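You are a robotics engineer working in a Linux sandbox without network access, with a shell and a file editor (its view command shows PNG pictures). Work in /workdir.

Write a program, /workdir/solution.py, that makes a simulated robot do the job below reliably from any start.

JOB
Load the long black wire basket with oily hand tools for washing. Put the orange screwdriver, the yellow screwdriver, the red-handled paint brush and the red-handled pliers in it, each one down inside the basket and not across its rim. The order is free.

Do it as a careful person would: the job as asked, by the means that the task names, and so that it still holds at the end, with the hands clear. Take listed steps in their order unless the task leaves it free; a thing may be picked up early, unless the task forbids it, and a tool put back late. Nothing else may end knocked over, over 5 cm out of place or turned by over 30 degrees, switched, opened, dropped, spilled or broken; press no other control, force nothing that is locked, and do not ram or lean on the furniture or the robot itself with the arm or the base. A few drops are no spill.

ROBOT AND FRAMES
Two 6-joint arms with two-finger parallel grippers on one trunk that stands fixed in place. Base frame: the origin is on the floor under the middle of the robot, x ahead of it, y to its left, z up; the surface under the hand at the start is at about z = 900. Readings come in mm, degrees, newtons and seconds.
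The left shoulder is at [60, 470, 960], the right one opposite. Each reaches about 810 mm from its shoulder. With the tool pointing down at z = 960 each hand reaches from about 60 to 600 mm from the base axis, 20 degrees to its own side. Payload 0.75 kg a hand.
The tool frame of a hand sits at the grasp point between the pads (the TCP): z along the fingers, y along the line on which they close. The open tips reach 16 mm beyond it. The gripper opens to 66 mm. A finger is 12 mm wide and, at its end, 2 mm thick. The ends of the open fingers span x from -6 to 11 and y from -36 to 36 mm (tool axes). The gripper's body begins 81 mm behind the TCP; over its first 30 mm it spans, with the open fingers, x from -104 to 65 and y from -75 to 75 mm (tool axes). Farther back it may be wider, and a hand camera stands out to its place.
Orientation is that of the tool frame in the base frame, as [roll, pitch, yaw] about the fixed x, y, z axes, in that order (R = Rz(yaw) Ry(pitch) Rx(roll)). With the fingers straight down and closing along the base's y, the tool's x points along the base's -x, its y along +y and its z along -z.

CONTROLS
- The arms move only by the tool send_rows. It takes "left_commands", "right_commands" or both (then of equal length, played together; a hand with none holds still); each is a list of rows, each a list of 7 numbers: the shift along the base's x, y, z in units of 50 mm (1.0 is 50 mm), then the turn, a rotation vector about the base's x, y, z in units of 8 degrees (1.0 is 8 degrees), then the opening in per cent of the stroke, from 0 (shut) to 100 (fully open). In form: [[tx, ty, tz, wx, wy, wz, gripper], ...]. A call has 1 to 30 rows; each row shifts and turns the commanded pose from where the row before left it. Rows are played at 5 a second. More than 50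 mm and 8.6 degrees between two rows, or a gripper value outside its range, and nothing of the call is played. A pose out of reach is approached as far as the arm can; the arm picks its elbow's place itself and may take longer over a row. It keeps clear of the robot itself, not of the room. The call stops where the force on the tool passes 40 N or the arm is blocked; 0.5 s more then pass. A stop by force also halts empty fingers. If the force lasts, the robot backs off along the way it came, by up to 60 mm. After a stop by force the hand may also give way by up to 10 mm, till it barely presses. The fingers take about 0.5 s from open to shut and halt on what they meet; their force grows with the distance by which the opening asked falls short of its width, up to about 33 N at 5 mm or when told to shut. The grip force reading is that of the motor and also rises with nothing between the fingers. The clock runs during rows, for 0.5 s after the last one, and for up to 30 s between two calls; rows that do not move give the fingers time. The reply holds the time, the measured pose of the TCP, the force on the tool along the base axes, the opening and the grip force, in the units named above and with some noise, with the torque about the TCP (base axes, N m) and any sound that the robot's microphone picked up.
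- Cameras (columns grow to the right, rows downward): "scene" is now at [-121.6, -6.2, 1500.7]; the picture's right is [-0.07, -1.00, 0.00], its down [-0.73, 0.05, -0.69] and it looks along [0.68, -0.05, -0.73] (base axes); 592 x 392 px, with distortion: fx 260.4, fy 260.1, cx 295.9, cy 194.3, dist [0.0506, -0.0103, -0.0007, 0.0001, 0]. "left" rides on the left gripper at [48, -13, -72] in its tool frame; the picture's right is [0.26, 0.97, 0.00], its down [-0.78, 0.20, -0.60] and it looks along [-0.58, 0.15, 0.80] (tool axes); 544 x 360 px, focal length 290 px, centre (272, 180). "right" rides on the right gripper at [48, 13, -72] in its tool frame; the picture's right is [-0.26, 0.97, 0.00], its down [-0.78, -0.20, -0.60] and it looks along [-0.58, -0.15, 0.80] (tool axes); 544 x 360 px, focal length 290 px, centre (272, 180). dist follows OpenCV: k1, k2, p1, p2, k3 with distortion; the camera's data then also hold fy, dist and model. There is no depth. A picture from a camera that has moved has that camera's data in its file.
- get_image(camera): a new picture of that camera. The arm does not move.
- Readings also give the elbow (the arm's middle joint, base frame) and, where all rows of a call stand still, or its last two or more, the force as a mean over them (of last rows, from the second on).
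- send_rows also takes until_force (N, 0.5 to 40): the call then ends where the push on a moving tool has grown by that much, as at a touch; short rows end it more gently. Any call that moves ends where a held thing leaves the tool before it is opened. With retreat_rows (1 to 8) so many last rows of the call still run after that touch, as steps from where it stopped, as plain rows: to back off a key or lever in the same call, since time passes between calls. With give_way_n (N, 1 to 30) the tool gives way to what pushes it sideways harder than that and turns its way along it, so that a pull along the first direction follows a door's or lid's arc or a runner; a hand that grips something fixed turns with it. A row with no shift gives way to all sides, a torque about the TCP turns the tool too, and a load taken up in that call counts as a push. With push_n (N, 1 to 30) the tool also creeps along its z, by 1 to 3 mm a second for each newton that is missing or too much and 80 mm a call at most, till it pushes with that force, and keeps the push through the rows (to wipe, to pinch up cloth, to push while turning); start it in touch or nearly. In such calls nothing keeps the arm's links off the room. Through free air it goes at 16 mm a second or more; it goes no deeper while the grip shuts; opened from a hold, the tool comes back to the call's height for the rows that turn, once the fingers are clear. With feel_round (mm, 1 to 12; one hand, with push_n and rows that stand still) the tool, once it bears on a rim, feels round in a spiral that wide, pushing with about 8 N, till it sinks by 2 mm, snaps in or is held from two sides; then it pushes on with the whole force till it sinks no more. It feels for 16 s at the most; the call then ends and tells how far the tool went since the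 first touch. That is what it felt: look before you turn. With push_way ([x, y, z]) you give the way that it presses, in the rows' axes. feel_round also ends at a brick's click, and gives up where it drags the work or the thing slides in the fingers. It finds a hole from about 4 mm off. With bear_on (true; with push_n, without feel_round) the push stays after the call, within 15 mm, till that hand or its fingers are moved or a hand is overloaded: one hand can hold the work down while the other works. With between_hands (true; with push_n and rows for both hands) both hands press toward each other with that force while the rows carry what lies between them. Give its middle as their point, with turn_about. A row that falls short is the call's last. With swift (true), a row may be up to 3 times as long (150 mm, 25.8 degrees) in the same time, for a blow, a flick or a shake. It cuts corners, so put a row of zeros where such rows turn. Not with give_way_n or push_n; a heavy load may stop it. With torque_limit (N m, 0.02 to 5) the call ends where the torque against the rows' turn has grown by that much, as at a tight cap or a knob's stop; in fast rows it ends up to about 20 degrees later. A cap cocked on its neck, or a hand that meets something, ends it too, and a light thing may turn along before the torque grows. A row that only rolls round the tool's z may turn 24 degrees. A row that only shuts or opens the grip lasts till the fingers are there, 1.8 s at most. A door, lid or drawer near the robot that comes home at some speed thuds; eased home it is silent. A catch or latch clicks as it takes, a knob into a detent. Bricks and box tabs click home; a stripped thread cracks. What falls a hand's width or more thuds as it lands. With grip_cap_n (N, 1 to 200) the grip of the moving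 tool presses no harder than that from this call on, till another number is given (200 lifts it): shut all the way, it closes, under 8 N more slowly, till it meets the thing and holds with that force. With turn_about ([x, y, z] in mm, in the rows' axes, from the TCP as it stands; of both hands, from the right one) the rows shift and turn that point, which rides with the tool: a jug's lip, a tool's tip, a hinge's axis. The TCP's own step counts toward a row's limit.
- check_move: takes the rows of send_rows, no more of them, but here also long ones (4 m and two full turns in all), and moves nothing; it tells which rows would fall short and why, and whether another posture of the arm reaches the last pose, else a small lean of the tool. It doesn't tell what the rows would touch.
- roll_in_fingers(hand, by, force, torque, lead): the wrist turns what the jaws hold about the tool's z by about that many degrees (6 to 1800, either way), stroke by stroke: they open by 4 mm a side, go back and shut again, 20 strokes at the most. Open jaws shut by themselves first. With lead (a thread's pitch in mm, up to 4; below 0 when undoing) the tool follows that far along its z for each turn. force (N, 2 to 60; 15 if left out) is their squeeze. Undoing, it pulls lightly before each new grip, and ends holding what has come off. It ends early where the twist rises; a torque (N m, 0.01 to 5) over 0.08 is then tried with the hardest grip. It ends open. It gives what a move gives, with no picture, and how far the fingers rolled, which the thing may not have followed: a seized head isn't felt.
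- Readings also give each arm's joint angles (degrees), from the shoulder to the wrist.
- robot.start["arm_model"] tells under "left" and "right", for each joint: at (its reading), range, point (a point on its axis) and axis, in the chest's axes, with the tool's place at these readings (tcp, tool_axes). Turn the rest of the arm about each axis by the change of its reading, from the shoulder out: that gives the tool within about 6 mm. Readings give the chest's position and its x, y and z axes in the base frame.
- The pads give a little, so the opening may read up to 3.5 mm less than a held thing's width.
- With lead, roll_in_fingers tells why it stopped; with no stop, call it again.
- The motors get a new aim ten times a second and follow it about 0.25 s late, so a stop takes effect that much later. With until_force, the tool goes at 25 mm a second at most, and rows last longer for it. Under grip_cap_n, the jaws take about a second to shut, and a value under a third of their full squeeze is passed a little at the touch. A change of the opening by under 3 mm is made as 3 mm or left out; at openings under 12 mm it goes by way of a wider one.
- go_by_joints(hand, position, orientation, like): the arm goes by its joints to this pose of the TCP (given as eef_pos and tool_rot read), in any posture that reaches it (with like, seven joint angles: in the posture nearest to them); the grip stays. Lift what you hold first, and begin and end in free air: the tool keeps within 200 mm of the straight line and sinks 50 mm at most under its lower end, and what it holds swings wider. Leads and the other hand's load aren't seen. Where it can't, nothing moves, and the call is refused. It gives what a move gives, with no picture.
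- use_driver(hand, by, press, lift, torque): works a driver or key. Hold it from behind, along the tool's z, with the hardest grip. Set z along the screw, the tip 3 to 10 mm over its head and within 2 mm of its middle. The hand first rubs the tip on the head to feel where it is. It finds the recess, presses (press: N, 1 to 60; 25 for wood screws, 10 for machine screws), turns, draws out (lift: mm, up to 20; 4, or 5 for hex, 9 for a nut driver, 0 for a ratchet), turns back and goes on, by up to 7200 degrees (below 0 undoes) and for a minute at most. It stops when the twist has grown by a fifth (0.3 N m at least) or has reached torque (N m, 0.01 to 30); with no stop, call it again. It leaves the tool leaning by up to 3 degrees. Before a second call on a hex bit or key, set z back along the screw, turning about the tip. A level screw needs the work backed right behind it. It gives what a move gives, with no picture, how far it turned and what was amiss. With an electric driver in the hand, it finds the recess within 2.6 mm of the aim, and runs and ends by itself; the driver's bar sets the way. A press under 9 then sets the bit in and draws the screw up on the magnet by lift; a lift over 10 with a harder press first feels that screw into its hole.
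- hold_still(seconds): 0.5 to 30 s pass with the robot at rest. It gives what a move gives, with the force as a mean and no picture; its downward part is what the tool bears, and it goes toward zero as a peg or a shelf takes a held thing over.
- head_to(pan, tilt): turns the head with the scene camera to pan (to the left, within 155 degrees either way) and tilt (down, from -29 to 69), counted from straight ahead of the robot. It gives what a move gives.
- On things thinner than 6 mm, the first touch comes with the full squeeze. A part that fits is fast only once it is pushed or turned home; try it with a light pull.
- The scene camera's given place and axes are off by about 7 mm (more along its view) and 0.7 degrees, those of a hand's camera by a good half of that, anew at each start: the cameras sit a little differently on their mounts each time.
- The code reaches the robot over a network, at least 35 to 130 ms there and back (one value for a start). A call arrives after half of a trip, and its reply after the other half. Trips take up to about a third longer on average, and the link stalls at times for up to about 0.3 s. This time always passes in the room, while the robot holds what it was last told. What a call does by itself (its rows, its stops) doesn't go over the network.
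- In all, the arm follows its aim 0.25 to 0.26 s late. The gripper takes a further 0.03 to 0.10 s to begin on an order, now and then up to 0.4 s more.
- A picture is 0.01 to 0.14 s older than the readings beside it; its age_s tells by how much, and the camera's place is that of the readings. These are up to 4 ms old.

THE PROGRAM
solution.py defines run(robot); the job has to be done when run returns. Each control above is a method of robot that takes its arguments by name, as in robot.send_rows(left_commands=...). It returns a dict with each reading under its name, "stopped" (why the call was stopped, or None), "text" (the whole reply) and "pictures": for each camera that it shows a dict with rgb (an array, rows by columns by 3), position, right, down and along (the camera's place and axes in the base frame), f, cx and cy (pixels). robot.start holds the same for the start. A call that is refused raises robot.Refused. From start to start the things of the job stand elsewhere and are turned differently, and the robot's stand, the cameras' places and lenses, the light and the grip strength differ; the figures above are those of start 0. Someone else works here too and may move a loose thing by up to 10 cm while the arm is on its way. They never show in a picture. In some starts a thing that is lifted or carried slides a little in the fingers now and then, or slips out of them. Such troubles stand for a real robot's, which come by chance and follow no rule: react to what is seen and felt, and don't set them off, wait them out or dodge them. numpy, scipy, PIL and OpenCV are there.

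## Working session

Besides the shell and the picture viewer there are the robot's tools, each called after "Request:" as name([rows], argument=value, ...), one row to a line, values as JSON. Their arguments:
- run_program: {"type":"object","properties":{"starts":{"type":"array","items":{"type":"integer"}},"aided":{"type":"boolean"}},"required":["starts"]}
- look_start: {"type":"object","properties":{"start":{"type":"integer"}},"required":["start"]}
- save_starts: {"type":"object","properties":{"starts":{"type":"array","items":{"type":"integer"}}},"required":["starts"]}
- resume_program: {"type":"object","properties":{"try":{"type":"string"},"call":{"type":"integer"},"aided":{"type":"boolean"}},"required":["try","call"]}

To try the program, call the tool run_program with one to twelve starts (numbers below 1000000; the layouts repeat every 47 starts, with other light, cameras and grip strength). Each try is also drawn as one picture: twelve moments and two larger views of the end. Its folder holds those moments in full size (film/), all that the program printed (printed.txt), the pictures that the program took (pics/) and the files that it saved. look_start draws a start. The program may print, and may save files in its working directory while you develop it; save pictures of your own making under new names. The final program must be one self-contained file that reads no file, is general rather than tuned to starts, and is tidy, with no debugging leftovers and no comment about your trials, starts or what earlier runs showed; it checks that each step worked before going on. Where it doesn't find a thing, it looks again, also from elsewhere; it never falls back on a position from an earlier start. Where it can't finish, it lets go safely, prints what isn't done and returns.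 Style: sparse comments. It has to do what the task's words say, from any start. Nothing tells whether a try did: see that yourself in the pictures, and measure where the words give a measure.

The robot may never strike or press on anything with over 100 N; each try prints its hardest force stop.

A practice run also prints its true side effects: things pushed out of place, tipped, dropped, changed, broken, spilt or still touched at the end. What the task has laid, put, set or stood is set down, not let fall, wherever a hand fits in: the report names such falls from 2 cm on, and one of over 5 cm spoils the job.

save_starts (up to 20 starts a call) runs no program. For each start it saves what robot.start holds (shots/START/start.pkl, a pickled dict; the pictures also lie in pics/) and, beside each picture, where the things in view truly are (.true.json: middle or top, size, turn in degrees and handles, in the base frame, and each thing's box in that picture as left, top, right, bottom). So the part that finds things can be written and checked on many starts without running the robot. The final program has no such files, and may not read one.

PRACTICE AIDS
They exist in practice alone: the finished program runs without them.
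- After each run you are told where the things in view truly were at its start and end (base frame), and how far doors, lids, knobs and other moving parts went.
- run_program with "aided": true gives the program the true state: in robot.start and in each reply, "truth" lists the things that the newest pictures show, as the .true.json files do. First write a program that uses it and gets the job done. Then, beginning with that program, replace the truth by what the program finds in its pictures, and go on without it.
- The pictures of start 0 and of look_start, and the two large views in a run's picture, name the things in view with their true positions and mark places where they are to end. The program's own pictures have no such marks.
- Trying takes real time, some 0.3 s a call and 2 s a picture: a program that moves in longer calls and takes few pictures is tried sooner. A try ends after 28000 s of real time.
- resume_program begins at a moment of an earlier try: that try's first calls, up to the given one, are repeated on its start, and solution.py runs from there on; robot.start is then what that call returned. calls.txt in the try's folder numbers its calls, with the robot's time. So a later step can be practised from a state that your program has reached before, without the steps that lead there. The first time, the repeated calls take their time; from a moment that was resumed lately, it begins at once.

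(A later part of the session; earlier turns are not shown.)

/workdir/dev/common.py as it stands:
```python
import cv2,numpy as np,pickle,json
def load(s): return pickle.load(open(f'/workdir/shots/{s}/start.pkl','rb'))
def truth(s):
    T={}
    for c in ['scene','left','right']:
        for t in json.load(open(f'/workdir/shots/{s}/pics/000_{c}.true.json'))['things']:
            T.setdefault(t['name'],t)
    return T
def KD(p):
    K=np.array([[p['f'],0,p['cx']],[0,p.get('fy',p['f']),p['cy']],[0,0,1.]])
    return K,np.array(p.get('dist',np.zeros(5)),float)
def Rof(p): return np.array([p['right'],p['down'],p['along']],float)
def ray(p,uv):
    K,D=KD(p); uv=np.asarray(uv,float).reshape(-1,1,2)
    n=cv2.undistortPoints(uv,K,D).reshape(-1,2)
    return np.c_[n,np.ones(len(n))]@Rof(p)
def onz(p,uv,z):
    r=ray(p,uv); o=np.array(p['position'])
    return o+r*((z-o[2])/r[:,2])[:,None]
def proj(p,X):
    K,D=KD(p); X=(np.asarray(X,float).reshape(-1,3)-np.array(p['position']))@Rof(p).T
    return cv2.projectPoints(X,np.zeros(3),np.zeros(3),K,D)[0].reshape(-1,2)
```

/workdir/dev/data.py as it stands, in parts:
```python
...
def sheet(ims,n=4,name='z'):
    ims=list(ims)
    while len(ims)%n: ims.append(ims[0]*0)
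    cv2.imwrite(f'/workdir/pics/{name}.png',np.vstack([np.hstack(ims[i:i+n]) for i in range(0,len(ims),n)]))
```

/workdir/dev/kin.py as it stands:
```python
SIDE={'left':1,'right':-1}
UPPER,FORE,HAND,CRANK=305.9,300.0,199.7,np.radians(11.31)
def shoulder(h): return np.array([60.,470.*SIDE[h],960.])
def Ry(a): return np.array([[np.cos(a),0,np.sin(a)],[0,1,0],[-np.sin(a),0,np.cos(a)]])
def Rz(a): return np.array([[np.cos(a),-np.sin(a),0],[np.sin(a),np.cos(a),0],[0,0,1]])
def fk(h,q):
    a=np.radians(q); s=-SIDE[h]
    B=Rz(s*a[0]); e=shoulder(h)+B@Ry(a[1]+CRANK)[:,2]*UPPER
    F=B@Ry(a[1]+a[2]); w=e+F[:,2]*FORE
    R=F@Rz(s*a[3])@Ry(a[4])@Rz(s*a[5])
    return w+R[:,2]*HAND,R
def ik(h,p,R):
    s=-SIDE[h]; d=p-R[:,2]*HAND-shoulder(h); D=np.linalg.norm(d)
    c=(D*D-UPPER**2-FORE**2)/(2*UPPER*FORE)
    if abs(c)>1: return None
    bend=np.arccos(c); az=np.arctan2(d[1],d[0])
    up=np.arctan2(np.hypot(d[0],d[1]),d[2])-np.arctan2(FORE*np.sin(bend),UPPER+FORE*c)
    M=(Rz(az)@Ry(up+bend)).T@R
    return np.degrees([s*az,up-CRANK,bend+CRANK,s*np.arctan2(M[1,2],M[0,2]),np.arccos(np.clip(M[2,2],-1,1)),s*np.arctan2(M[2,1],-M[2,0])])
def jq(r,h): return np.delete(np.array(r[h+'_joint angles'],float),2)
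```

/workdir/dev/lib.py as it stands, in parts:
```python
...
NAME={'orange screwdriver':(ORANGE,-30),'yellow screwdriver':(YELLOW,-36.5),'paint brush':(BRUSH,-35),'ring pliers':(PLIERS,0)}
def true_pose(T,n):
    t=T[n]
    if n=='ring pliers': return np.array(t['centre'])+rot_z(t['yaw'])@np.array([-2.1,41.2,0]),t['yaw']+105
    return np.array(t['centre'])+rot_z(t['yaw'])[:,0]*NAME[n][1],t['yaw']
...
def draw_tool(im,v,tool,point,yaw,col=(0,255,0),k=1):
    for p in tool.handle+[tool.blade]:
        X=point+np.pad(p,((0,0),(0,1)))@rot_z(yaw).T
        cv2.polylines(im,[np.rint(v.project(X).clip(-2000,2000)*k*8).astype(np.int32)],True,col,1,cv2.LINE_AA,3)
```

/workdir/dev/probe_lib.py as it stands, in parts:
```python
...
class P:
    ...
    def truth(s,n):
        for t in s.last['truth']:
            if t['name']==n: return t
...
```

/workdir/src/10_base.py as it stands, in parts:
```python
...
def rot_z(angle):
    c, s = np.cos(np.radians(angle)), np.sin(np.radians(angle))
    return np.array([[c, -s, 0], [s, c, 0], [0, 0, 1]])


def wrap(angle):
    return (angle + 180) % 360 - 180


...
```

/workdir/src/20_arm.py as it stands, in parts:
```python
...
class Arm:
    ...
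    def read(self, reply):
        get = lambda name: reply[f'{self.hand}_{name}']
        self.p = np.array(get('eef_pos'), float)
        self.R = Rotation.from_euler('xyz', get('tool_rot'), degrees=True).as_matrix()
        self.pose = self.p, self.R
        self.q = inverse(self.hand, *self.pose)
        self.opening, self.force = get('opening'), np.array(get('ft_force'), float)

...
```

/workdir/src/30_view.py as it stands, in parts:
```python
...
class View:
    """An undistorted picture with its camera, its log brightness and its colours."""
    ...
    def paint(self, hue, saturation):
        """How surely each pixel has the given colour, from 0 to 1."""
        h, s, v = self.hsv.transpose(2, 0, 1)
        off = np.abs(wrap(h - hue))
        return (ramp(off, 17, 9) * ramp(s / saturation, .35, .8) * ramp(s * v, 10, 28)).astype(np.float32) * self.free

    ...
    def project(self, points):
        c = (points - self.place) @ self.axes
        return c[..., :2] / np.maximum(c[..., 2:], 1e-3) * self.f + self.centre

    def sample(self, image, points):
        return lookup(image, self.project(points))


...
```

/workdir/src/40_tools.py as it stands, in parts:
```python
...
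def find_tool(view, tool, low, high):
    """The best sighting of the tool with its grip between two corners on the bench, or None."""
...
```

```bash
cd /workdir && cat dev/lib.py dev/devlib.py dev/t_scene.py dev/t_tools.py dev/data.py dev/show.py
```

```text
import sys,glob,time; sys.path.insert(0,'/workdir/dev')
import common
from data import *
for _f in sorted(glob.glob('/workdir/src/[1-7]*.py')): exec(compile(open(_f).read(),_f,'exec'))
np.set_printoptions(precision=1,suppress=True,linewidth=200)
NAME={'orange screwdriver':(ORANGE,-30),'yellow screwdriver':(YELLOW,-36.5),'paint brush':(BRUSH,-35),'ring pliers':(PLIERS,0)}
def true_pose(T,n):
    t=T[n]
    if n=='ring pliers': return np.array(t['centre'])+rot_z(t['yaw'])@np.array([-2.1,41.2,0]),t['yaw']+105
    return np.array(t['centre'])+rot_z(t['yaw'])[:,0]*NAME[n][1],t['yaw']
class FakeRobot:
    def __init__(s,n): s.start=common.load(n)
    def get_image(s,camera): return {'pictures':{camera:s.pic}}
def draw_tool(im,v,tool,point,yaw,col=(0,255,0),k=1):
    for p in tool.handle+[tool.blade]:
        X=point+np.pad(p,((0,0),(0,1)))@rot_z(yaw).T
        cv2.polylines(im,[np.rint(v.project(X).clip(-2000,2000)*k*8).astype(np.int32)],True,col,1,cv2.LINE_AA,3)

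import pickle
LOG=[]
_send=Arm.send
def _logsend(self,poses,**o):
    try: _send(self,poses,**o)
    finally: LOG.append(('send',self.hand,self.command,self.pose,self.opening,self.force,self.lag.copy()))
Arm.send=_logsend
_read=Arm.read
TRUTH={}
def _readt(self,r):
    _read(self,r); self.t=r['t']
    for t in r.get('truth',[]): TRUTH[t['name']]=t
Arm.read=_readt
def shot(arm,tag,cam=None):
    r=arm.robot.get_image(camera=cam or arm.hand)
    for t in r.get('truth',[]): TRUTH[t['name']]=t
    LOG.append(('pic',tag,arm.hand,arm.pose,arm.opening,r['pictures'][cam or arm.hand],dict(TRUTH)))
def dump(): pickle.dump(LOG,open('log.pkl','wb'))
def heading(a): return rot_z(a)[:,0]
def pliers_truth():
    t=TRUTH['ring pliers']; yaw=t['yaw']-75
    return np.array(t['centre'])+rot_z(t['yaw'])@np.array([-2.1,41.2,0]),yaw
_look=HandCamera.look
def _looklog(self,*a,**k):
    g=self.arm.robot.get_image
    class R:
        start=self.arm.robot.start
        def get_image(_,camera):
            r=g(camera=camera)
            for t in r.get('truth',[]): TRUTH[t['name']]=t
            LOG.append(('pic',('look',''),self.arm.hand,self.arm.pose,self.arm.opening,r['pictures'][camera],dict(TRUTH)))
            return r
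    real=self.arm.robot; self.arm.robot=R()
    try: return _look(self,*a,**k)
    finally: self.arm.robot=real
HandCamera.look=_looklog
exec(open('/workdir/dev/lib.py').read())
ims=[];E=[]
for s in range(36):
    pic=common.load(s)['pictures']['scene']; T=common.truth(s); v=View(pic); t0=time.time(); b=Basket(np.zeros(3),0); t1=time.time()
    line_='%2d basket %.2f '%(s,b.score)
    if 0:
        t=T['mesh basket']; e=b.centre[:2]-(t.get('top') or t['centre'])[:2]; line_+='%5.1f %5.1f %4.1f'%(*e,b.yaw-(t['yaw']%180-90)); E.append(e)
    else: line_='%2d'%s
    for n,(tool,_) in NAME.items():
        g,yaw=true_pose(T,n); lo,hi=np.array([180,-750]),np.array([850,700])
        f=find_tool(v,tool,lo,hi); e=f.point-g
        line_+=' | %4.0f %4.0f %4.0f m%.2f f%.2f'%(e[0],e[1],wrap(f.yaw-yaw),f.match,f.fill)
    print(line_)
exec(open('/workdir/dev/lib.py').read())
cams={};ims=[]
for s,tag,h,pose,op,pic,T in pics('010'):
    if (s,h) not in cams: cams[s,h]=HandCamera(Arm(FakeRobot(s),h)); c=cams[s,h]; print('start cal',s,h,c.SHIFTS[c.votes.argmax()])
    c=cams[s,h]; c.arm.robot.pic=pic; c.arm.opening=op; t0=time.time(); v=c.look()
    tool=NAME[tag[0]][0]; g,yaw=true_pose(T,tag[0]); t1=time.time()
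    f=find_tool(v,tool,g[:2]-130,g[:2]+130)
    if f is None: print(s,tag,'none'); continue
    print(s,tag[0][:6],tag[1],c.SHIFTS[c.votes.argmax()],'err',(f.point-g)@rot_z(yaw),round(wrap(f.yaw-yaw),1),'%.2f seen %.2f match %.2f'%(f.score,f.seen,f.match),'%.2f %.2f'%(t1-t0,time.time()-t1))
    im=pic['rgb'][:,:,::-1].copy(); im[v.free<.5,0]=90; draw_tool(im,v,tool,f.point,f.yaw)
    if tag[1]==sys.argv[1]: ims.append(cv2.resize(im,(408,270),interpolation=cv2.INTER_AREA))
sheet(ims[:20],4)
import pickle,glob,numpy as np,cv2
def pics(run):
    for f in sorted(glob.glob(f'/workdir/runs/{run}_*/log.pkl')):
        s=int(f.split('start')[1].split('/')[0])
        for e in pickle.load(open(f,'rb')):
            if e[0]=='pic': yield (s,)+e[1:]
def sheet(ims,n=4,name='z'):
    ims=list(ims)
    while len(ims)%n: ims.append(ims[0]*0)
    cv2.imwrite(f'/workdir/pics/{name}.png',np.vstack([np.hstack(ims[i:i+n]) for i in range(0,len(ims),n)]))
import sys,glob,cv2,numpy as np,os
run=sys.argv[1]
if not os.path.isdir(run): run=sorted(glob.glob(f'/workdir/runs/{run}*'))[-1]
fs=sorted(f for f in glob.glob(run+'/pics/*.png') if not os.path.basename(f).startswith('000'))
a=int(sys.argv[2]) if len(sys.argv)>2 else 0; b=int(sys.argv[3]) if len(sys.argv)>3 else a+16
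print(len(fs),'pictures')
ims=[]
for f in fs[a:b]:
    im=cv2.imread(f)
    if 'scene' in f: im=im[60:300,120:483]
    im=cv2.resize(im,(476,315),interpolation=cv2.INTER_AREA)
    cv2.putText(im,os.path.basename(f)[:-4],(4,16),0,0.55,(0,255,255),2); ims.append(im)
while len(ims)%4: ims.append(ims[0]*0)
cv2.imwrite('/workdir/pics/z.png',np.vstack([np.hstack(ims[i:i+4]) for i in range(0,len(ims),4)]))
```

```bash
cd /workdir && cat dev/vis.py dev/t_hand.py; cat dev/e_pliers.py; cat shots/0/pics/000_scene.true.json | head -c 3000
```

```text
import itertools
import cv2
import numpy as np
from scipy.spatial.transform import Rotation
BENCH=900.
HALF_L,HALF_W,RIM,FLOOR=183.,48.5,1033.,902.
def rotv(v): return Rotation.from_rotvec(np.radians(v)).as_matrix()
def rotz(a): return rotv([0,0,a])
class View:
    def __init__(self,pic):
        self.f,self.c=pic['f'],np.array([pic['cx'],pic['cy']])
        self.pos=np.array(pic['position'],float)
        self.R=np.array([pic['right'],pic['down'],pic['along']],float).T
        self.rgb=np.ascontiguousarray(pic['rgb'])
        if 'dist' in pic:
            K=np.array([[self.f,0,self.c[0]],[0,pic['fy'],self.c[1]],[0,0,1]]); N=K.copy(); N[1,1]=self.f
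            self.rgb=cv2.undistort(self.rgb,K,np.array(pic['dist'],float),None,N)
        self.light=np.log(self.rgb.astype(np.float32).mean(2)+25)
    def moved(self,fix,about):
        v=object.__new__(View); v.__dict__.update(self.__dict__)
        T=rotv(fix[3:]); v.R=T@self.R; v.pos=about+fix[:3]+T@(self.pos-about)
        return v
    def project(self,X):
        c=(X-self.pos)@self.R
        return c[...,:2]/np.maximum(c[...,2:],1.)*self.f+self.c
    def cast(self,uv,z):
        d=np.concatenate([(uv-self.c)/self.f,np.ones(uv.shape[:-1]+(1,))],-1)@self.R.T
        return self.pos+d*((z-self.pos[2])/np.minimum(d[...,2:],-1e-3))
    def sample(self,img,X,border=0):
        uv=self.project(X).clip(-50,5000).astype(np.float32)
        return cv2.remap(img,uv[...,0],uv[...,1],cv2.INTER_LINEAR,borderValue=border)
def disk(r): return cv2.getStructuringElement(cv2.MORPH_ELLIPSE,(2*r+1,2*r+1))
def free_mask(view):
    g=cv2.GaussianBlur(view.rgb,(0,0),1.0).astype(np.float32)
    v=g.max(2)
    dark=cv2.morphologyEx((v<62).astype(np.uint8),cv2.MORPH_OPEN,disk(11))
    vivid=cv2.morphologyEx(((v-g.min(2)>0.55*v+8)&(g[...,2]<v)).astype(np.uint8),cv2.MORPH_OPEN,disk(3))
    return 1-cv2.dilate(dark|vivid,disk(5)).astype(np.float32)
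def wire_lines(view,free,mid,along,across,half,wire,reach,slope,keep):
    """Dark wires that run roughly along a model edge: (strength, two pixels, their places on the edge)."""
    ts=np.linspace(-half,half,241)
    ok=view.sample(free,(mid+ts[:,None]*along)[None]+np.linspace(-reach,reach,9)[:,None,None]*across).max(0)>.5
    if ok.sum()<12: return []
    a,b=ts[ok][[0,-1]]
    ends=mid+np.outer([a,b],along); depth=(ends-view.pos)@view.R[:,2]
    s=np.linspace(0,1,100); ts=a+(b-a)*s*depth[0]/(s*depth[0]+(1-s)*depth[1])
    span=np.linalg.norm(np.diff(view.project(ends),axis=0))
    P=mid+ts[:,None]*along
    px=np.linalg.norm(P-view.pos,axis=1)/view.f
    sight=view.pos-P; sight-=np.outer(sight@along,along)
    k=np.linalg.norm(sight,axis=1)/np.maximum(np.abs(sight@np.cross(along,across)),1)
    step=.5; d=np.arange(-reach-slope*half,reach+slope*half,step)
    def at(img,off): return view.sample(img,P[:,None]+(d[None]+off[:,None])[...,None]*across)
    out,inn=k*(wire/2+1.2*px),k*np.maximum(wire/2-1.2*px,0)
    resp=sum(np.clip(at(view.light,sg*out)-at(view.light,sg*inn),-.5,.5) for sg in(-1,1))
    resp*=(at(free,out)>.99)&(at(free,-out)>.99)
    tc=np.median(ts); slopes=np.arange(-slope,slope+1e-6,.6/(b-a)*2)
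    idx=np.arange(len(d))[None,None]+np.rint(np.outer(slopes,ts-tc)/step).astype(int)[...,None]
    table=(resp[np.arange(100)[None,:,None],idx.clip(0,len(d)-1)]).mean(1)*span
    table[:,np.abs(d)>reach]=-1
    found=[]
    for _ in range(keep):
        i,j=np.unravel_index(table.argmax(),table.shape)
        if table[i,j]<6: break
        w=resp[np.arange(100),idx[i,:,j].clip(0,len(d)-1)].clip(0)
        cw=np.cumsum(w); t=ts[np.searchsorted(cw,cw[-1]*np.array([.12,.88]))]
        X=mid+np.outer(t,along)
        found.append((table[i,j],view.project(X+np.outer(d[j]+slopes[i]*(t-tc),across))))
        table[:,np.abs(d-d[j])<2.5]=-1
    return found
def basket_edges(basket,dims=None):
    L,W,Z,F=dims or (HALF_L,HALF_W,RIM,FLOOR)
    B=rotz(basket[2]); c=np.array([basket[0],basket[1],0.]); x,y,z=B.T
    sides=[(c+s*W*x+h*z,y,x,L,w) for h,w in((Z,5.),(F,3.5)) for s in(-1,1)]
    ends=[(c+s*L*y+h*z,x,y,W,w) for h,w in((Z,5.),(F,3.5)) for s in(-1,1)]
    return sides,ends
def line_misfit(view,edge,uv):
    n=np.cross(edge[0]-view.pos,edge[1])@view.R
    return (np.c_[uv-view.c,np.full(len(uv),view.f)]@n)/np.hypot(n[0],n[1])
def fit_hand_to_basket(view,tcp,basket,prior,spread,log=None):
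    free=free_mask(view); sides,ends=basket_edges(basket)
    fix=prior.copy()
    for edges,reach,slope,keep,noise in((sides,32,.16,5,2.5),(sides,8,.04,3,1.5),(sides+ends,5,.03,1,1.2)):
        v=view.moved(fix,tcp); near=[view.moved(fix+e*.1,tcp) for e in np.eye(6)]
        options=[]
        for i,e in enumerate(edges):
            opt=[(0.,np.zeros((6,6)),np.zeros(6),0.,None)]
            for strength,uv in wire_lines(v,free,*e,reach*(1 if i<4 else 4),slope,keep):
                r=line_misfit(v,e,uv); J=np.array([line_misfit(n,e,uv)-r for n in near]).T/.1/noise; r=r/noise
                opt.append((strength,J.T@J,J.T@r,r@r,uv))
            options.append(opt)
        combos=np.array(list(itertools.product(*[range(len(o)) for o in options])))
        S,H,g,c=(sum(np.array([o[k] for o in opt])[combos[:,i]] for i,opt in enumerate(options)) for k in range(4))
        r0=(fix-prior)/spread
        H=H+np.diag(spread**-2.); g=g+r0/spread
        dx=-np.linalg.solve(H,g[...,None])[...,0]
        chi=c+r0@r0+(g*dx).sum(1)
        best=np.argmax(S-3*chi)
        fix=fix+dx[best]
        got=[opt[k] for opt,k in zip(options,combos[best])]
    if log is not None: log.append((got,chi[best],free))
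    return fix,np.array([o[0] for o in got])
import sys,glob,pickle,time; sys.path.insert(0,'/workdir/dev')
from vis import *
import common
np.set_printoptions(precision=1,suppress=True,linewidth=200)
exec(open('/workdir/dev/kin.py').read())
def draw(view,basket,got=(),free=None):
    im=view.rgb[:,:,::-1].copy()
    if free is not None: im[free<.5,0]=90
    for e in sum(basket_edges(basket),[]):
        X=e[0]+np.linspace(-e[3],e[3],60)[:,None]*e[1]; X=X[(X-view.pos)@view.R[:,2]>20]
        for u in view.project(X): cv2.circle(im,tuple(int(round(a)) for a in u.clip(-99,999)),1,(0,255,0),-1)
    for o in got:
        if o[4] is not None:
            for u in o[4]: cv2.circle(im,tuple(int(round(a)) for a in u),4,(0,0,255),1)
    return im
if __name__=='__main__':
  ims=[];res=[]
  for f in sorted(glob.glob('/workdir/runs/009_*/log.pkl')):
    s=int(f.split('start')[1].split('/')[0]); b=common.truth(s)['mesh basket']; c=b.get('top') or b['centre']; basket=(c[0],c[1],b['yaw']%180-90)
    for t,r in pickle.load(open(f,'rb')):
        if t!='pic' or 'scene' in r['pictures']: continue
        h=list(r['pictures'])[0]; v=View(r['pictures'][h]); tcp=np.array(r[h+'_eef_pos']); log=[]; t0=time.time()
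        fix,S=fit_hand_to_basket(v,tcp,basket,np.zeros(6),np.array([12,12,7,3.5,3.5,3.5]),log)
        print(s,h[0],fix,S.round(),round(log[0][1],1))
        res.append((s,h,r,basket,fix,log[0][0]))
        ims.append(cv2.resize(draw(v.moved(fix,tcp),basket,log[0][0],log[0][2]),(476,315)))
  pickle.dump(res,open('/workdir/dev/res.pkl','wb'))
  ims=ims[::4][:16]
  cv2.imwrite('/workdir/pics/z.png',np.vstack([np.hstack(ims[i:i+4]) for i in range(0,len(ims)-3,4)]))
def pinch(R,h):
    s=abs(R[2,0]); return R@np.array([2.5,0,16.5-(h-6*s)/abs(R[2,2])])
def report(A,tag):
    t=TRUTH['ring pliers']; H=TRUTH.get('pliers handle',{})
    pv=(np.array(H.get('pivot',[0,0,0]))-A.p)@A.R
    print(' ',tag,'z%.0f op %.1f'%(A.p[2],A.opening),'tilt',t['tilt'],'low',t['foot_top_z'][0],'hinge',H.get('now'),'pivot',pv.round(),'axis',(np.array(H.get('axis',[0,0,0]))@A.R).round(1))
TRIALS=[(38,0,0,200),(14,0,0,200),(14,0,35,200),(14,0,-35,200),(60,33,0,200)]
def run(robot):
    A=Arm(robot,'right'); C=HandCamera(A)
    for a,b,tilt,force in TRIALS:
      try:
        print('trial',a,b,tilt,force)
        g,yaw=pliers_truth(); yaw+=180
        def orient(yaw): return rot_z(yaw+180+(28*np.sign(b) if b else 0))@rot_y(-tilt)@DOWN
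        R=orient(yaw); A.grip=100.
        def aim(point,yaw): R=orient(yaw); return point+rot_z(yaw)@np.array([-a,-b,0])-pinch(R,6),R
        p,R=aim(g*[1,1,0]+[0,0,906],yaw)
        if not reachable('right',p+[0,0,60],R): print('unreachable',inverse('right',p,R).round()); continue
        A.swing(p+[0,0,70],R)
        for up in (30,):
            f=find_tool(C.look(),PLIERS,g[:2]-130,g[:2]+130); p,R=aim(f.point,f.yaw); A.move(p+[0,0,up],R,within=1.5)
        f=find_tool(C.look(),PLIERS,g[:2]-130,g[:2]+130); p,R=aim(f.point,f.yaw)
        A.set_opening(66 if a>30 and not b else 34 if b else 50)
        A.move(p+[0,0,12],R,within=1); z0=p[2]; A.touch_down(p+[0,0,12],R,p[2]-25)
        f=find_tool(C.look(),PLIERS,g[:2]-130,g[:2]+130); p2,_=aim(f.point,f.yaw)
        print('  touch z %.1f expected %.1f'%(A.p[2],z0),'left',((p2-A.p)@rot_z(f.yaw)).round(1),A.force); report(A,'before')
        A.set_opening(0,force); A.set_opening(0,force); C.look(False); report(A,'shut')
        p=A.p.copy(); back=(shoulder('right')-p)*[1,1,0]; back/=length(back)
        A.move(p+[0,0,40],step=10); report(A,'40')
        top=p+[0,0,165]
        while not reachable('right',top,R,585): top=top+back*10
        A.move(top,step=15); C.look(False); report(A,'top')
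        A.move(top+back*80,step=30); A.move(top,step=30); A.set_opening(0,force); report(A,'shaken'); shot(A,'scene','scene')
        A.move(p+[0,0,6],step=10); report(A,'down')
        A.set_opening(60); A.move(p+[0,0,80]); C.look()
      except Trouble as e:
        print('  trouble',e); A.set_opening(60); A.move(A.p*[1,1,0]+[0,0,1010]); C.look()
    dump()
{"time_s": 0.0, "things": [{"name": "orange screwdriver", "centre": [261.0, 33.0, 920.0], "size": [256.0, 31.0, 35.0], "yaw": 96.0, "tilt": 3, "foot_top_z": [896.0, 944.0], "box": [221, 227, 317, 247]}, {"name": "mesh basket", "top": [445.0, -80.0, 905.0], "size": [340.0, 82.0], "yaw": -90.0}, {"name": "yellow screwdriver", "centre": [323.0, -393.0, 913.0], "size": [209.0, 20.0, 23.0], "yaw": -100.0, "tilt": 2, "foot_top_z": [898.0, 929.0], "box": [379, 208, 454, 219]}, {"name": "paint brush", "centre": [426.0, 271.0, 908.0], "size": [220.0, 51.0, 17.0], "yaw": 91.0, "tilt": 0, "foot_top_z": [900.0, 917.0], "handles": [[427.0, 207.0, 908.0]], "box": [151, 192, 230, 209]}, {"name": "ring pliers", "centre": [599.0, -441.0, 906.0], "size": [47.0, 222.0, 15.0], "yaw": 94.0, "tilt": 0, "foot_top_z": [899.0, 914.0], "box": [389, 138, 420, 176]}, {"name": "hex key", "centre": [404.0, -434.0, 902.0], "size": [34.0, 20.0, 4.0], "yaw": -175.0, "tilt": 0, "foot_top_z": [900.0, 904.0]}, {"name": "shift solenoid", "centre": [472.0, -660.0, 1011.0], "size": [51.0, 24.0, 31.0], "yaw": -158.0, "tilt": 0, "foot_top_z": [996.0, 1027.0], "box": [487, 146, 503, 157]}, {"name": "shift solenoid", "centre": [486.0, -692.0, 1011.0], "size": [51.0, 24.0, 31.0], "yaw": -158.0, "tilt": 0, "foot_top_z": [996.0, 1027.0], "box": [494, 142, 511, 153]}, {"name": "shift solenoid", "centre": [496.0, -720.0, 1011.0], "size": [51.0, 24.0, 31.0], "yaw":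 -158.0, "tilt": 0, "foot_top_z": [996.0, 1027.0], "box": [501, 139, 515, 149]}, {"name": "shift solenoid", "centre": [506.0, -751.0, 1011.0], "size": [51.0, 24.0, 31.0], "yaw": -158.0, "tilt": 0, "foot_top_z": [996.0, 1027.0], "box": [509, 137, 526, 144]}, {"name": "valve body", "centre": [454.0, -775.0, 1010.0], "size": [218.0, 258.0, 59.0], "yaw": -158.0, "tilt": 0, "foot_top_z": [980.0, 1039.0], "box": [475, 132, 595, 197]}, {"name": "clutch drum", "centre": [421.0, -759.0, 940.0], "size": [196.0, 196.0, 80.0], "yaw": -90.0, "tilt": 0, "foot_top_z": [900.0, 980.0], "box": [482, 166, 575, 212]}, {"name": "pliers handle", "centre": [609.0, -393.0, 906.0], "moves": "turns", "axis": [0.0, 0.0, -1.0], "pivot": [558.0, -446.0, 904.0], "now": -0.0, "shut_open": [0.0, 24.0], "box": [370, 143, 419, 177]}, {"name": "shift solenoid", "centre": [518.0, -782.0, 1011.0], "size": [51.0, 24.0, 31.0], "yaw": -158.0, "tilt": 0, "foot_top_z": [996.0, 1027.0]}, {"name": "funnel", "centre": [580.0, 240.0, 962.0], "size": [135.0, 115.0, 125.0], "yaw": -90.0, "tilt": 0, "foot_top_z": [900.0, 1025.0], "box": [190, 136, 230, 179]}, {"name": "spacer sleeve", "centre": [609.0, -323.0, 903.0], "size": [8.0, 8.0, 7.0], "yaw": -90.0, "tilt": 0, "foot_top_z": [900.0, 907.0]}]}
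```

View /workdir/start0/pics/000_scene.png

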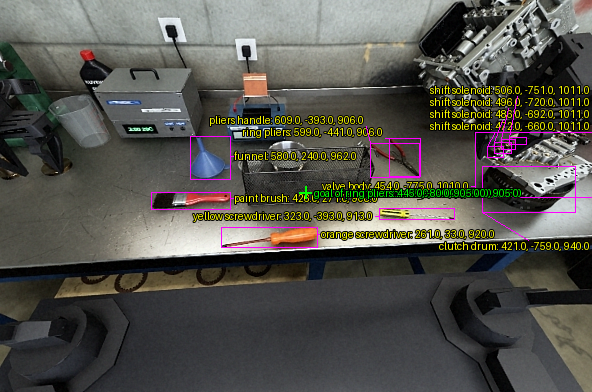

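```bash
cd /workdir && cat > dev/t_paint.py <<'E'
exec(open('/workdir/dev/lib.py').read())
ims=[]
n=sys.argv[1]; tool=NAME[n][0]
for s in range(0,36,3):
    pic=common.load(s)['pictures']['scene']; T=common.truth(s); v=View(pic)
    g,yaw=true_pose(T,n); f=find_tool(v,tool,np.array([180,-750]),np.array([850,700]))
    u=v.project(g+rot_z(yaw)[:,0]*(tool.butt+tool.tip)/2).astype(int)
    K=np.array([[v.f,0,v.centre[0]],[0,pic['fy'],v.centre[1]],[0,0,1]]); S=K.copy(); S[1,1]=v.f
    rgb=cv2.undistort(pic['rgb'],K,np.array(pic['dist']),None,S)[:,:,::-1]
    p=(np.dstack([v.paint(tool.hue,tool.saturation)]*3)*255).astype(np.uint8)
    a=cv2.resize(rgb,None,fx=3,fy=3,interpolation=cv2.INTER_CUBIC); b=cv2.resize(p,None,fx=3,fy=3,interpolation=cv2.INTER_NEAREST)
    draw_tool(b,v,tool,f.point,f.yaw,k=3)
    c=lambda im: im[(u[1]-18)*3:(u[1]+18)*3,(u[0]-60)*3:(u[0]+60)*3]
    X=g+np.outer(np.linspace(-60,-10,20),rot_z(yaw)[:,0])
    print(s,np.median(np.stack([v.sample(np.ascontiguousarray(v.hsv[...,i]),X) for i in range(3)],1),0)*[1,100,1],f.match,wrap(f.yaw-yaw))
    ims.append(np.vstack([c(a),c(b)]))
sheet(ims,4)
E
python3 dev/t_paint.py 'orange screwdriver'
```

```text
0 [ 21.9  60.4 243.9] 0.41633831875995525 1.0693131442657204
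3 [ 27.9  49.2 257.1] 0.336440780787792 170.95680403743063
6 [ 23.1  74.  252.1] 0.35069030465431583 4.500960884495981
9 [ 20.6  87.1 240. ] 0.4569003281084079 -1.9881108163933163
12 [ 26.8  75.8 249.8] 0.4546338794300857 -175.03900197452214
15 [ 27.9  51.3 246. ] 0.32469940185546875 -1.8463561597166063
18 [ 26.9  77.  255.3] 0.33482568240860133 -1.1617125614233146
21 [ 22.1  78.8 229.8] 0.29317691025224707 167.8831695484559
24 [ 41.7  42.2 249.3] 0.2457864446547425 -5.039622600320797
27 [ 37.   38.3 254.8] 0.24029285467944098 172.17358667203519
30 [ 27.7  72.3 234.7] 0.4168501918755689 2.1318938304368658
33 [ 31.7  44.8 238.8] 0.2494182216310964 12.689077581803588
```

View /workdir/pics/z.png

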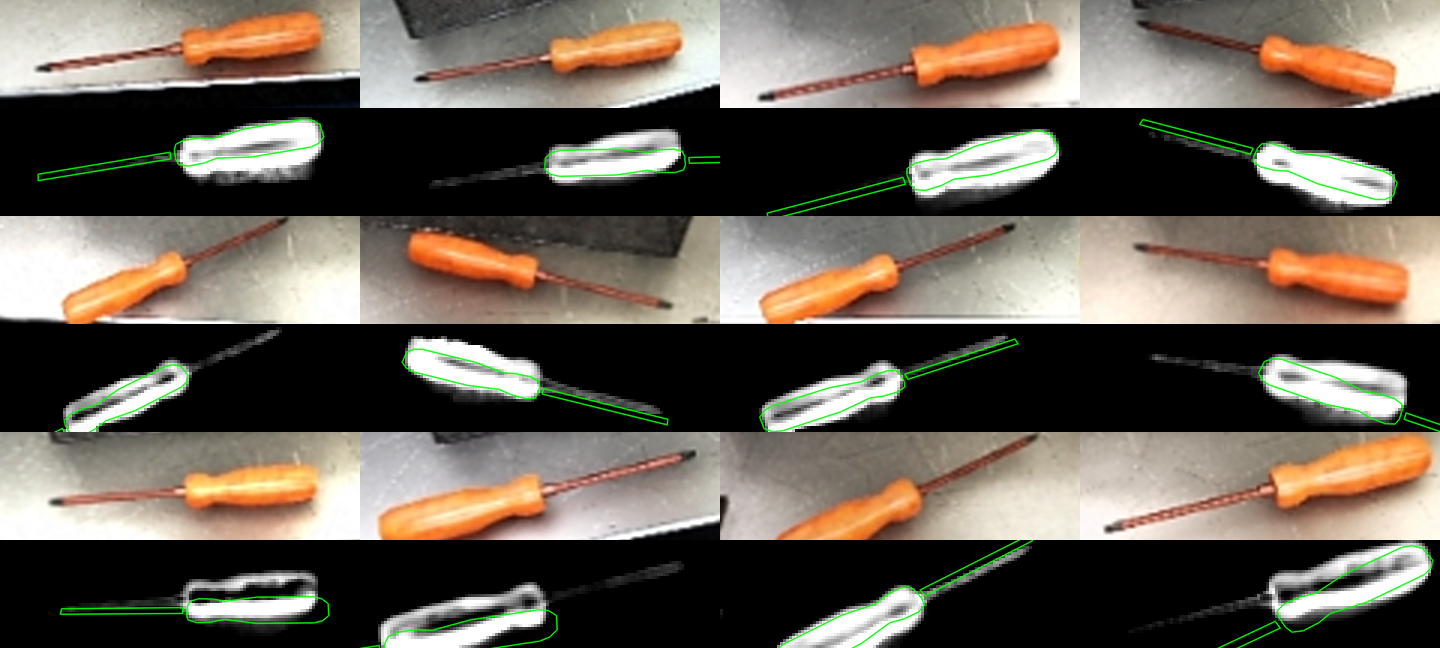

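```bash
cd /workdir && cat > /tmp/a.py <<'E'
exec(open('/workdir/dev/lib.py').read())
for s in (24,27,6):
    pic=common.load(s)['pictures']['scene']; T=common.truth(s); v=View(pic)
    g,yaw=true_pose(T,'orange screwdriver'); u=v.project(g+rot_z(yaw)[:,0]*-50).astype(int)
    K=np.array([[v.f,0,v.centre[0]],[0,pic['fy'],v.centre[1]],[0,0,1]]); S=K.copy(); S[1,1]=v.f
    rgb=cv2.undistort(pic['rgb'],K,np.array(pic['dist']),None,S)
    print(s)
    for j in range(u[1]-9,u[1]+14): print(rgb[j,u[0]],v.hsv[j,u[0]]*[1,100,1],end=' | ' if j%2 else '\n')
    print()
E
python3 /tmp/a.py
```

```text
24
[142 135 119] [ 34.9  12.8 140.4]
[140 132 115] [ 33.3  14.5 141.2] | [145 133 114] [ 30.7  20.1 145.8]
[152 127  98] [ 28.8  34.4 157.9] | [190 138  88] [ 28.2  50.7 192.2]
[241 168  92] [ 30.   60.7 232.4] | [253 177  78] [ 33.   66.  248.8]
[255 189  86] [ 35.4  64.1 250.8] | [245 190  98] [ 36.7  56.9 246.1]
[247 209 135] [ 39.7  42.3 246.5] | [255 254 191] [ 48.8  28.1 251.1]
[255 226 155] [ 42.1  35.5 252. ] | [255 214 135] [ 36.8  47.1 251.5]
[249 167  80] [ 30.   65.1 246.9] | [244 131  45] [ 25.5  78.5 242.3]
[241 114  38] [ 21.9  81.4 236.4] | [224 108  54] [ 18.9  76.8 211.1]
[152  70  38] [ 16.7  73.5 156. ] | [119  64  43] [ 15.5  61.8 125.2]
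[128  85  67] [ 14.8  46.5 127.5] | [141 100  83] [ 14.3  39.1 140.8]
[163 119 100] [ 14.6  36.1 160.5] | [182 136 114] [ 15.8  35.  178.7]

27
[200 198 203] [346.8   2.  202.9] | [202 198 201] [  7.4   4.2 207.3]
[217 201 198] [ 17.5  12.9 220. ] | [234 193 172] [ 21.7  29.6 233. ]
[231 160 113] [ 24.5  50.3 235.2] | [239 155  86] [ 27.2  62.  243.2]
[254 177 102] [ 29.5  60.  254.9] | [255 194 123] [ 31.8  53.4 257.8]
[254 200 133] [ 33.2  48.6 255.9] | [246 199 137] [ 34.2  43.9 251.7]
[251 219 169] [ 36.8  34.5 254.2] | [254 241 197] [ 40.1  28.2 256.9]
[252 214 168] [ 34.3  34.5 256.4] | [255 208 153] [ 31.2  43.9 256.9]
[250 165  97] [ 26.9  61.1 253. ] | [240 127  50] [ 24.4  76.9 247.4]
[249 123  42] [ 23.1  82.3 251.1] | [250 122  48] [ 21.7  80.7 248. ]
[224 110  55] [ 19.4  77.4 219. ] | [155  66  34] [ 16.3  77.8 159.1]
[102  39  23] [ 12.7  73.9 114.3] | [110  59  50] [ 10.3  56.5 114.9]
[134  87  79] [  9.3  41.5 137.7] | 
6
[140 137 124] [ 36.7  10.9 138.7]
[135 132 119] [ 37.2  11.1 138.2] | [141 136 123] [ 35.5  11.6 141.4]
[143 138 125] [ 34.1  11.8 143.3] | [154 148 135] [ 31.5  13.6 149. ]
[154 139 121] [ 26.3  23.3 154.1] | [166 126  96] [ 22.8  42.7 170. ]
[197 119  71] [ 21.7  62.2 199.9] | [232 125  59] [ 22.2  73.  230.1]
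[250 134  59] [ 23.2  75.4 248.6] | [255 147  66] [ 24.8  73.7 254.7]
[254 154  72] [ 25.7  71.2 254.5] | [250 156  79] [ 25.7  66.7 251.3]
[246 168 105] [ 25.8  56.4 249.4] | [255 200 147] [ 26.3  46.3 253.9]
[255 177 123] [ 23.8  51.  254.9] | [255 167 105] [ 23.   59.2 254.5]
[250 142  75] [ 21.9  70.  248.9] | [235 106  38] [ 20.2  81.5 237. ]
[230  96  33] [ 18.7  84.4 227.9] | [214  93  43] [ 17.2  80.6 207. ]
[165  75  42] [ 15.6  77.1 157.6] | [81 27 10] [14.  79.7 94.2]
```

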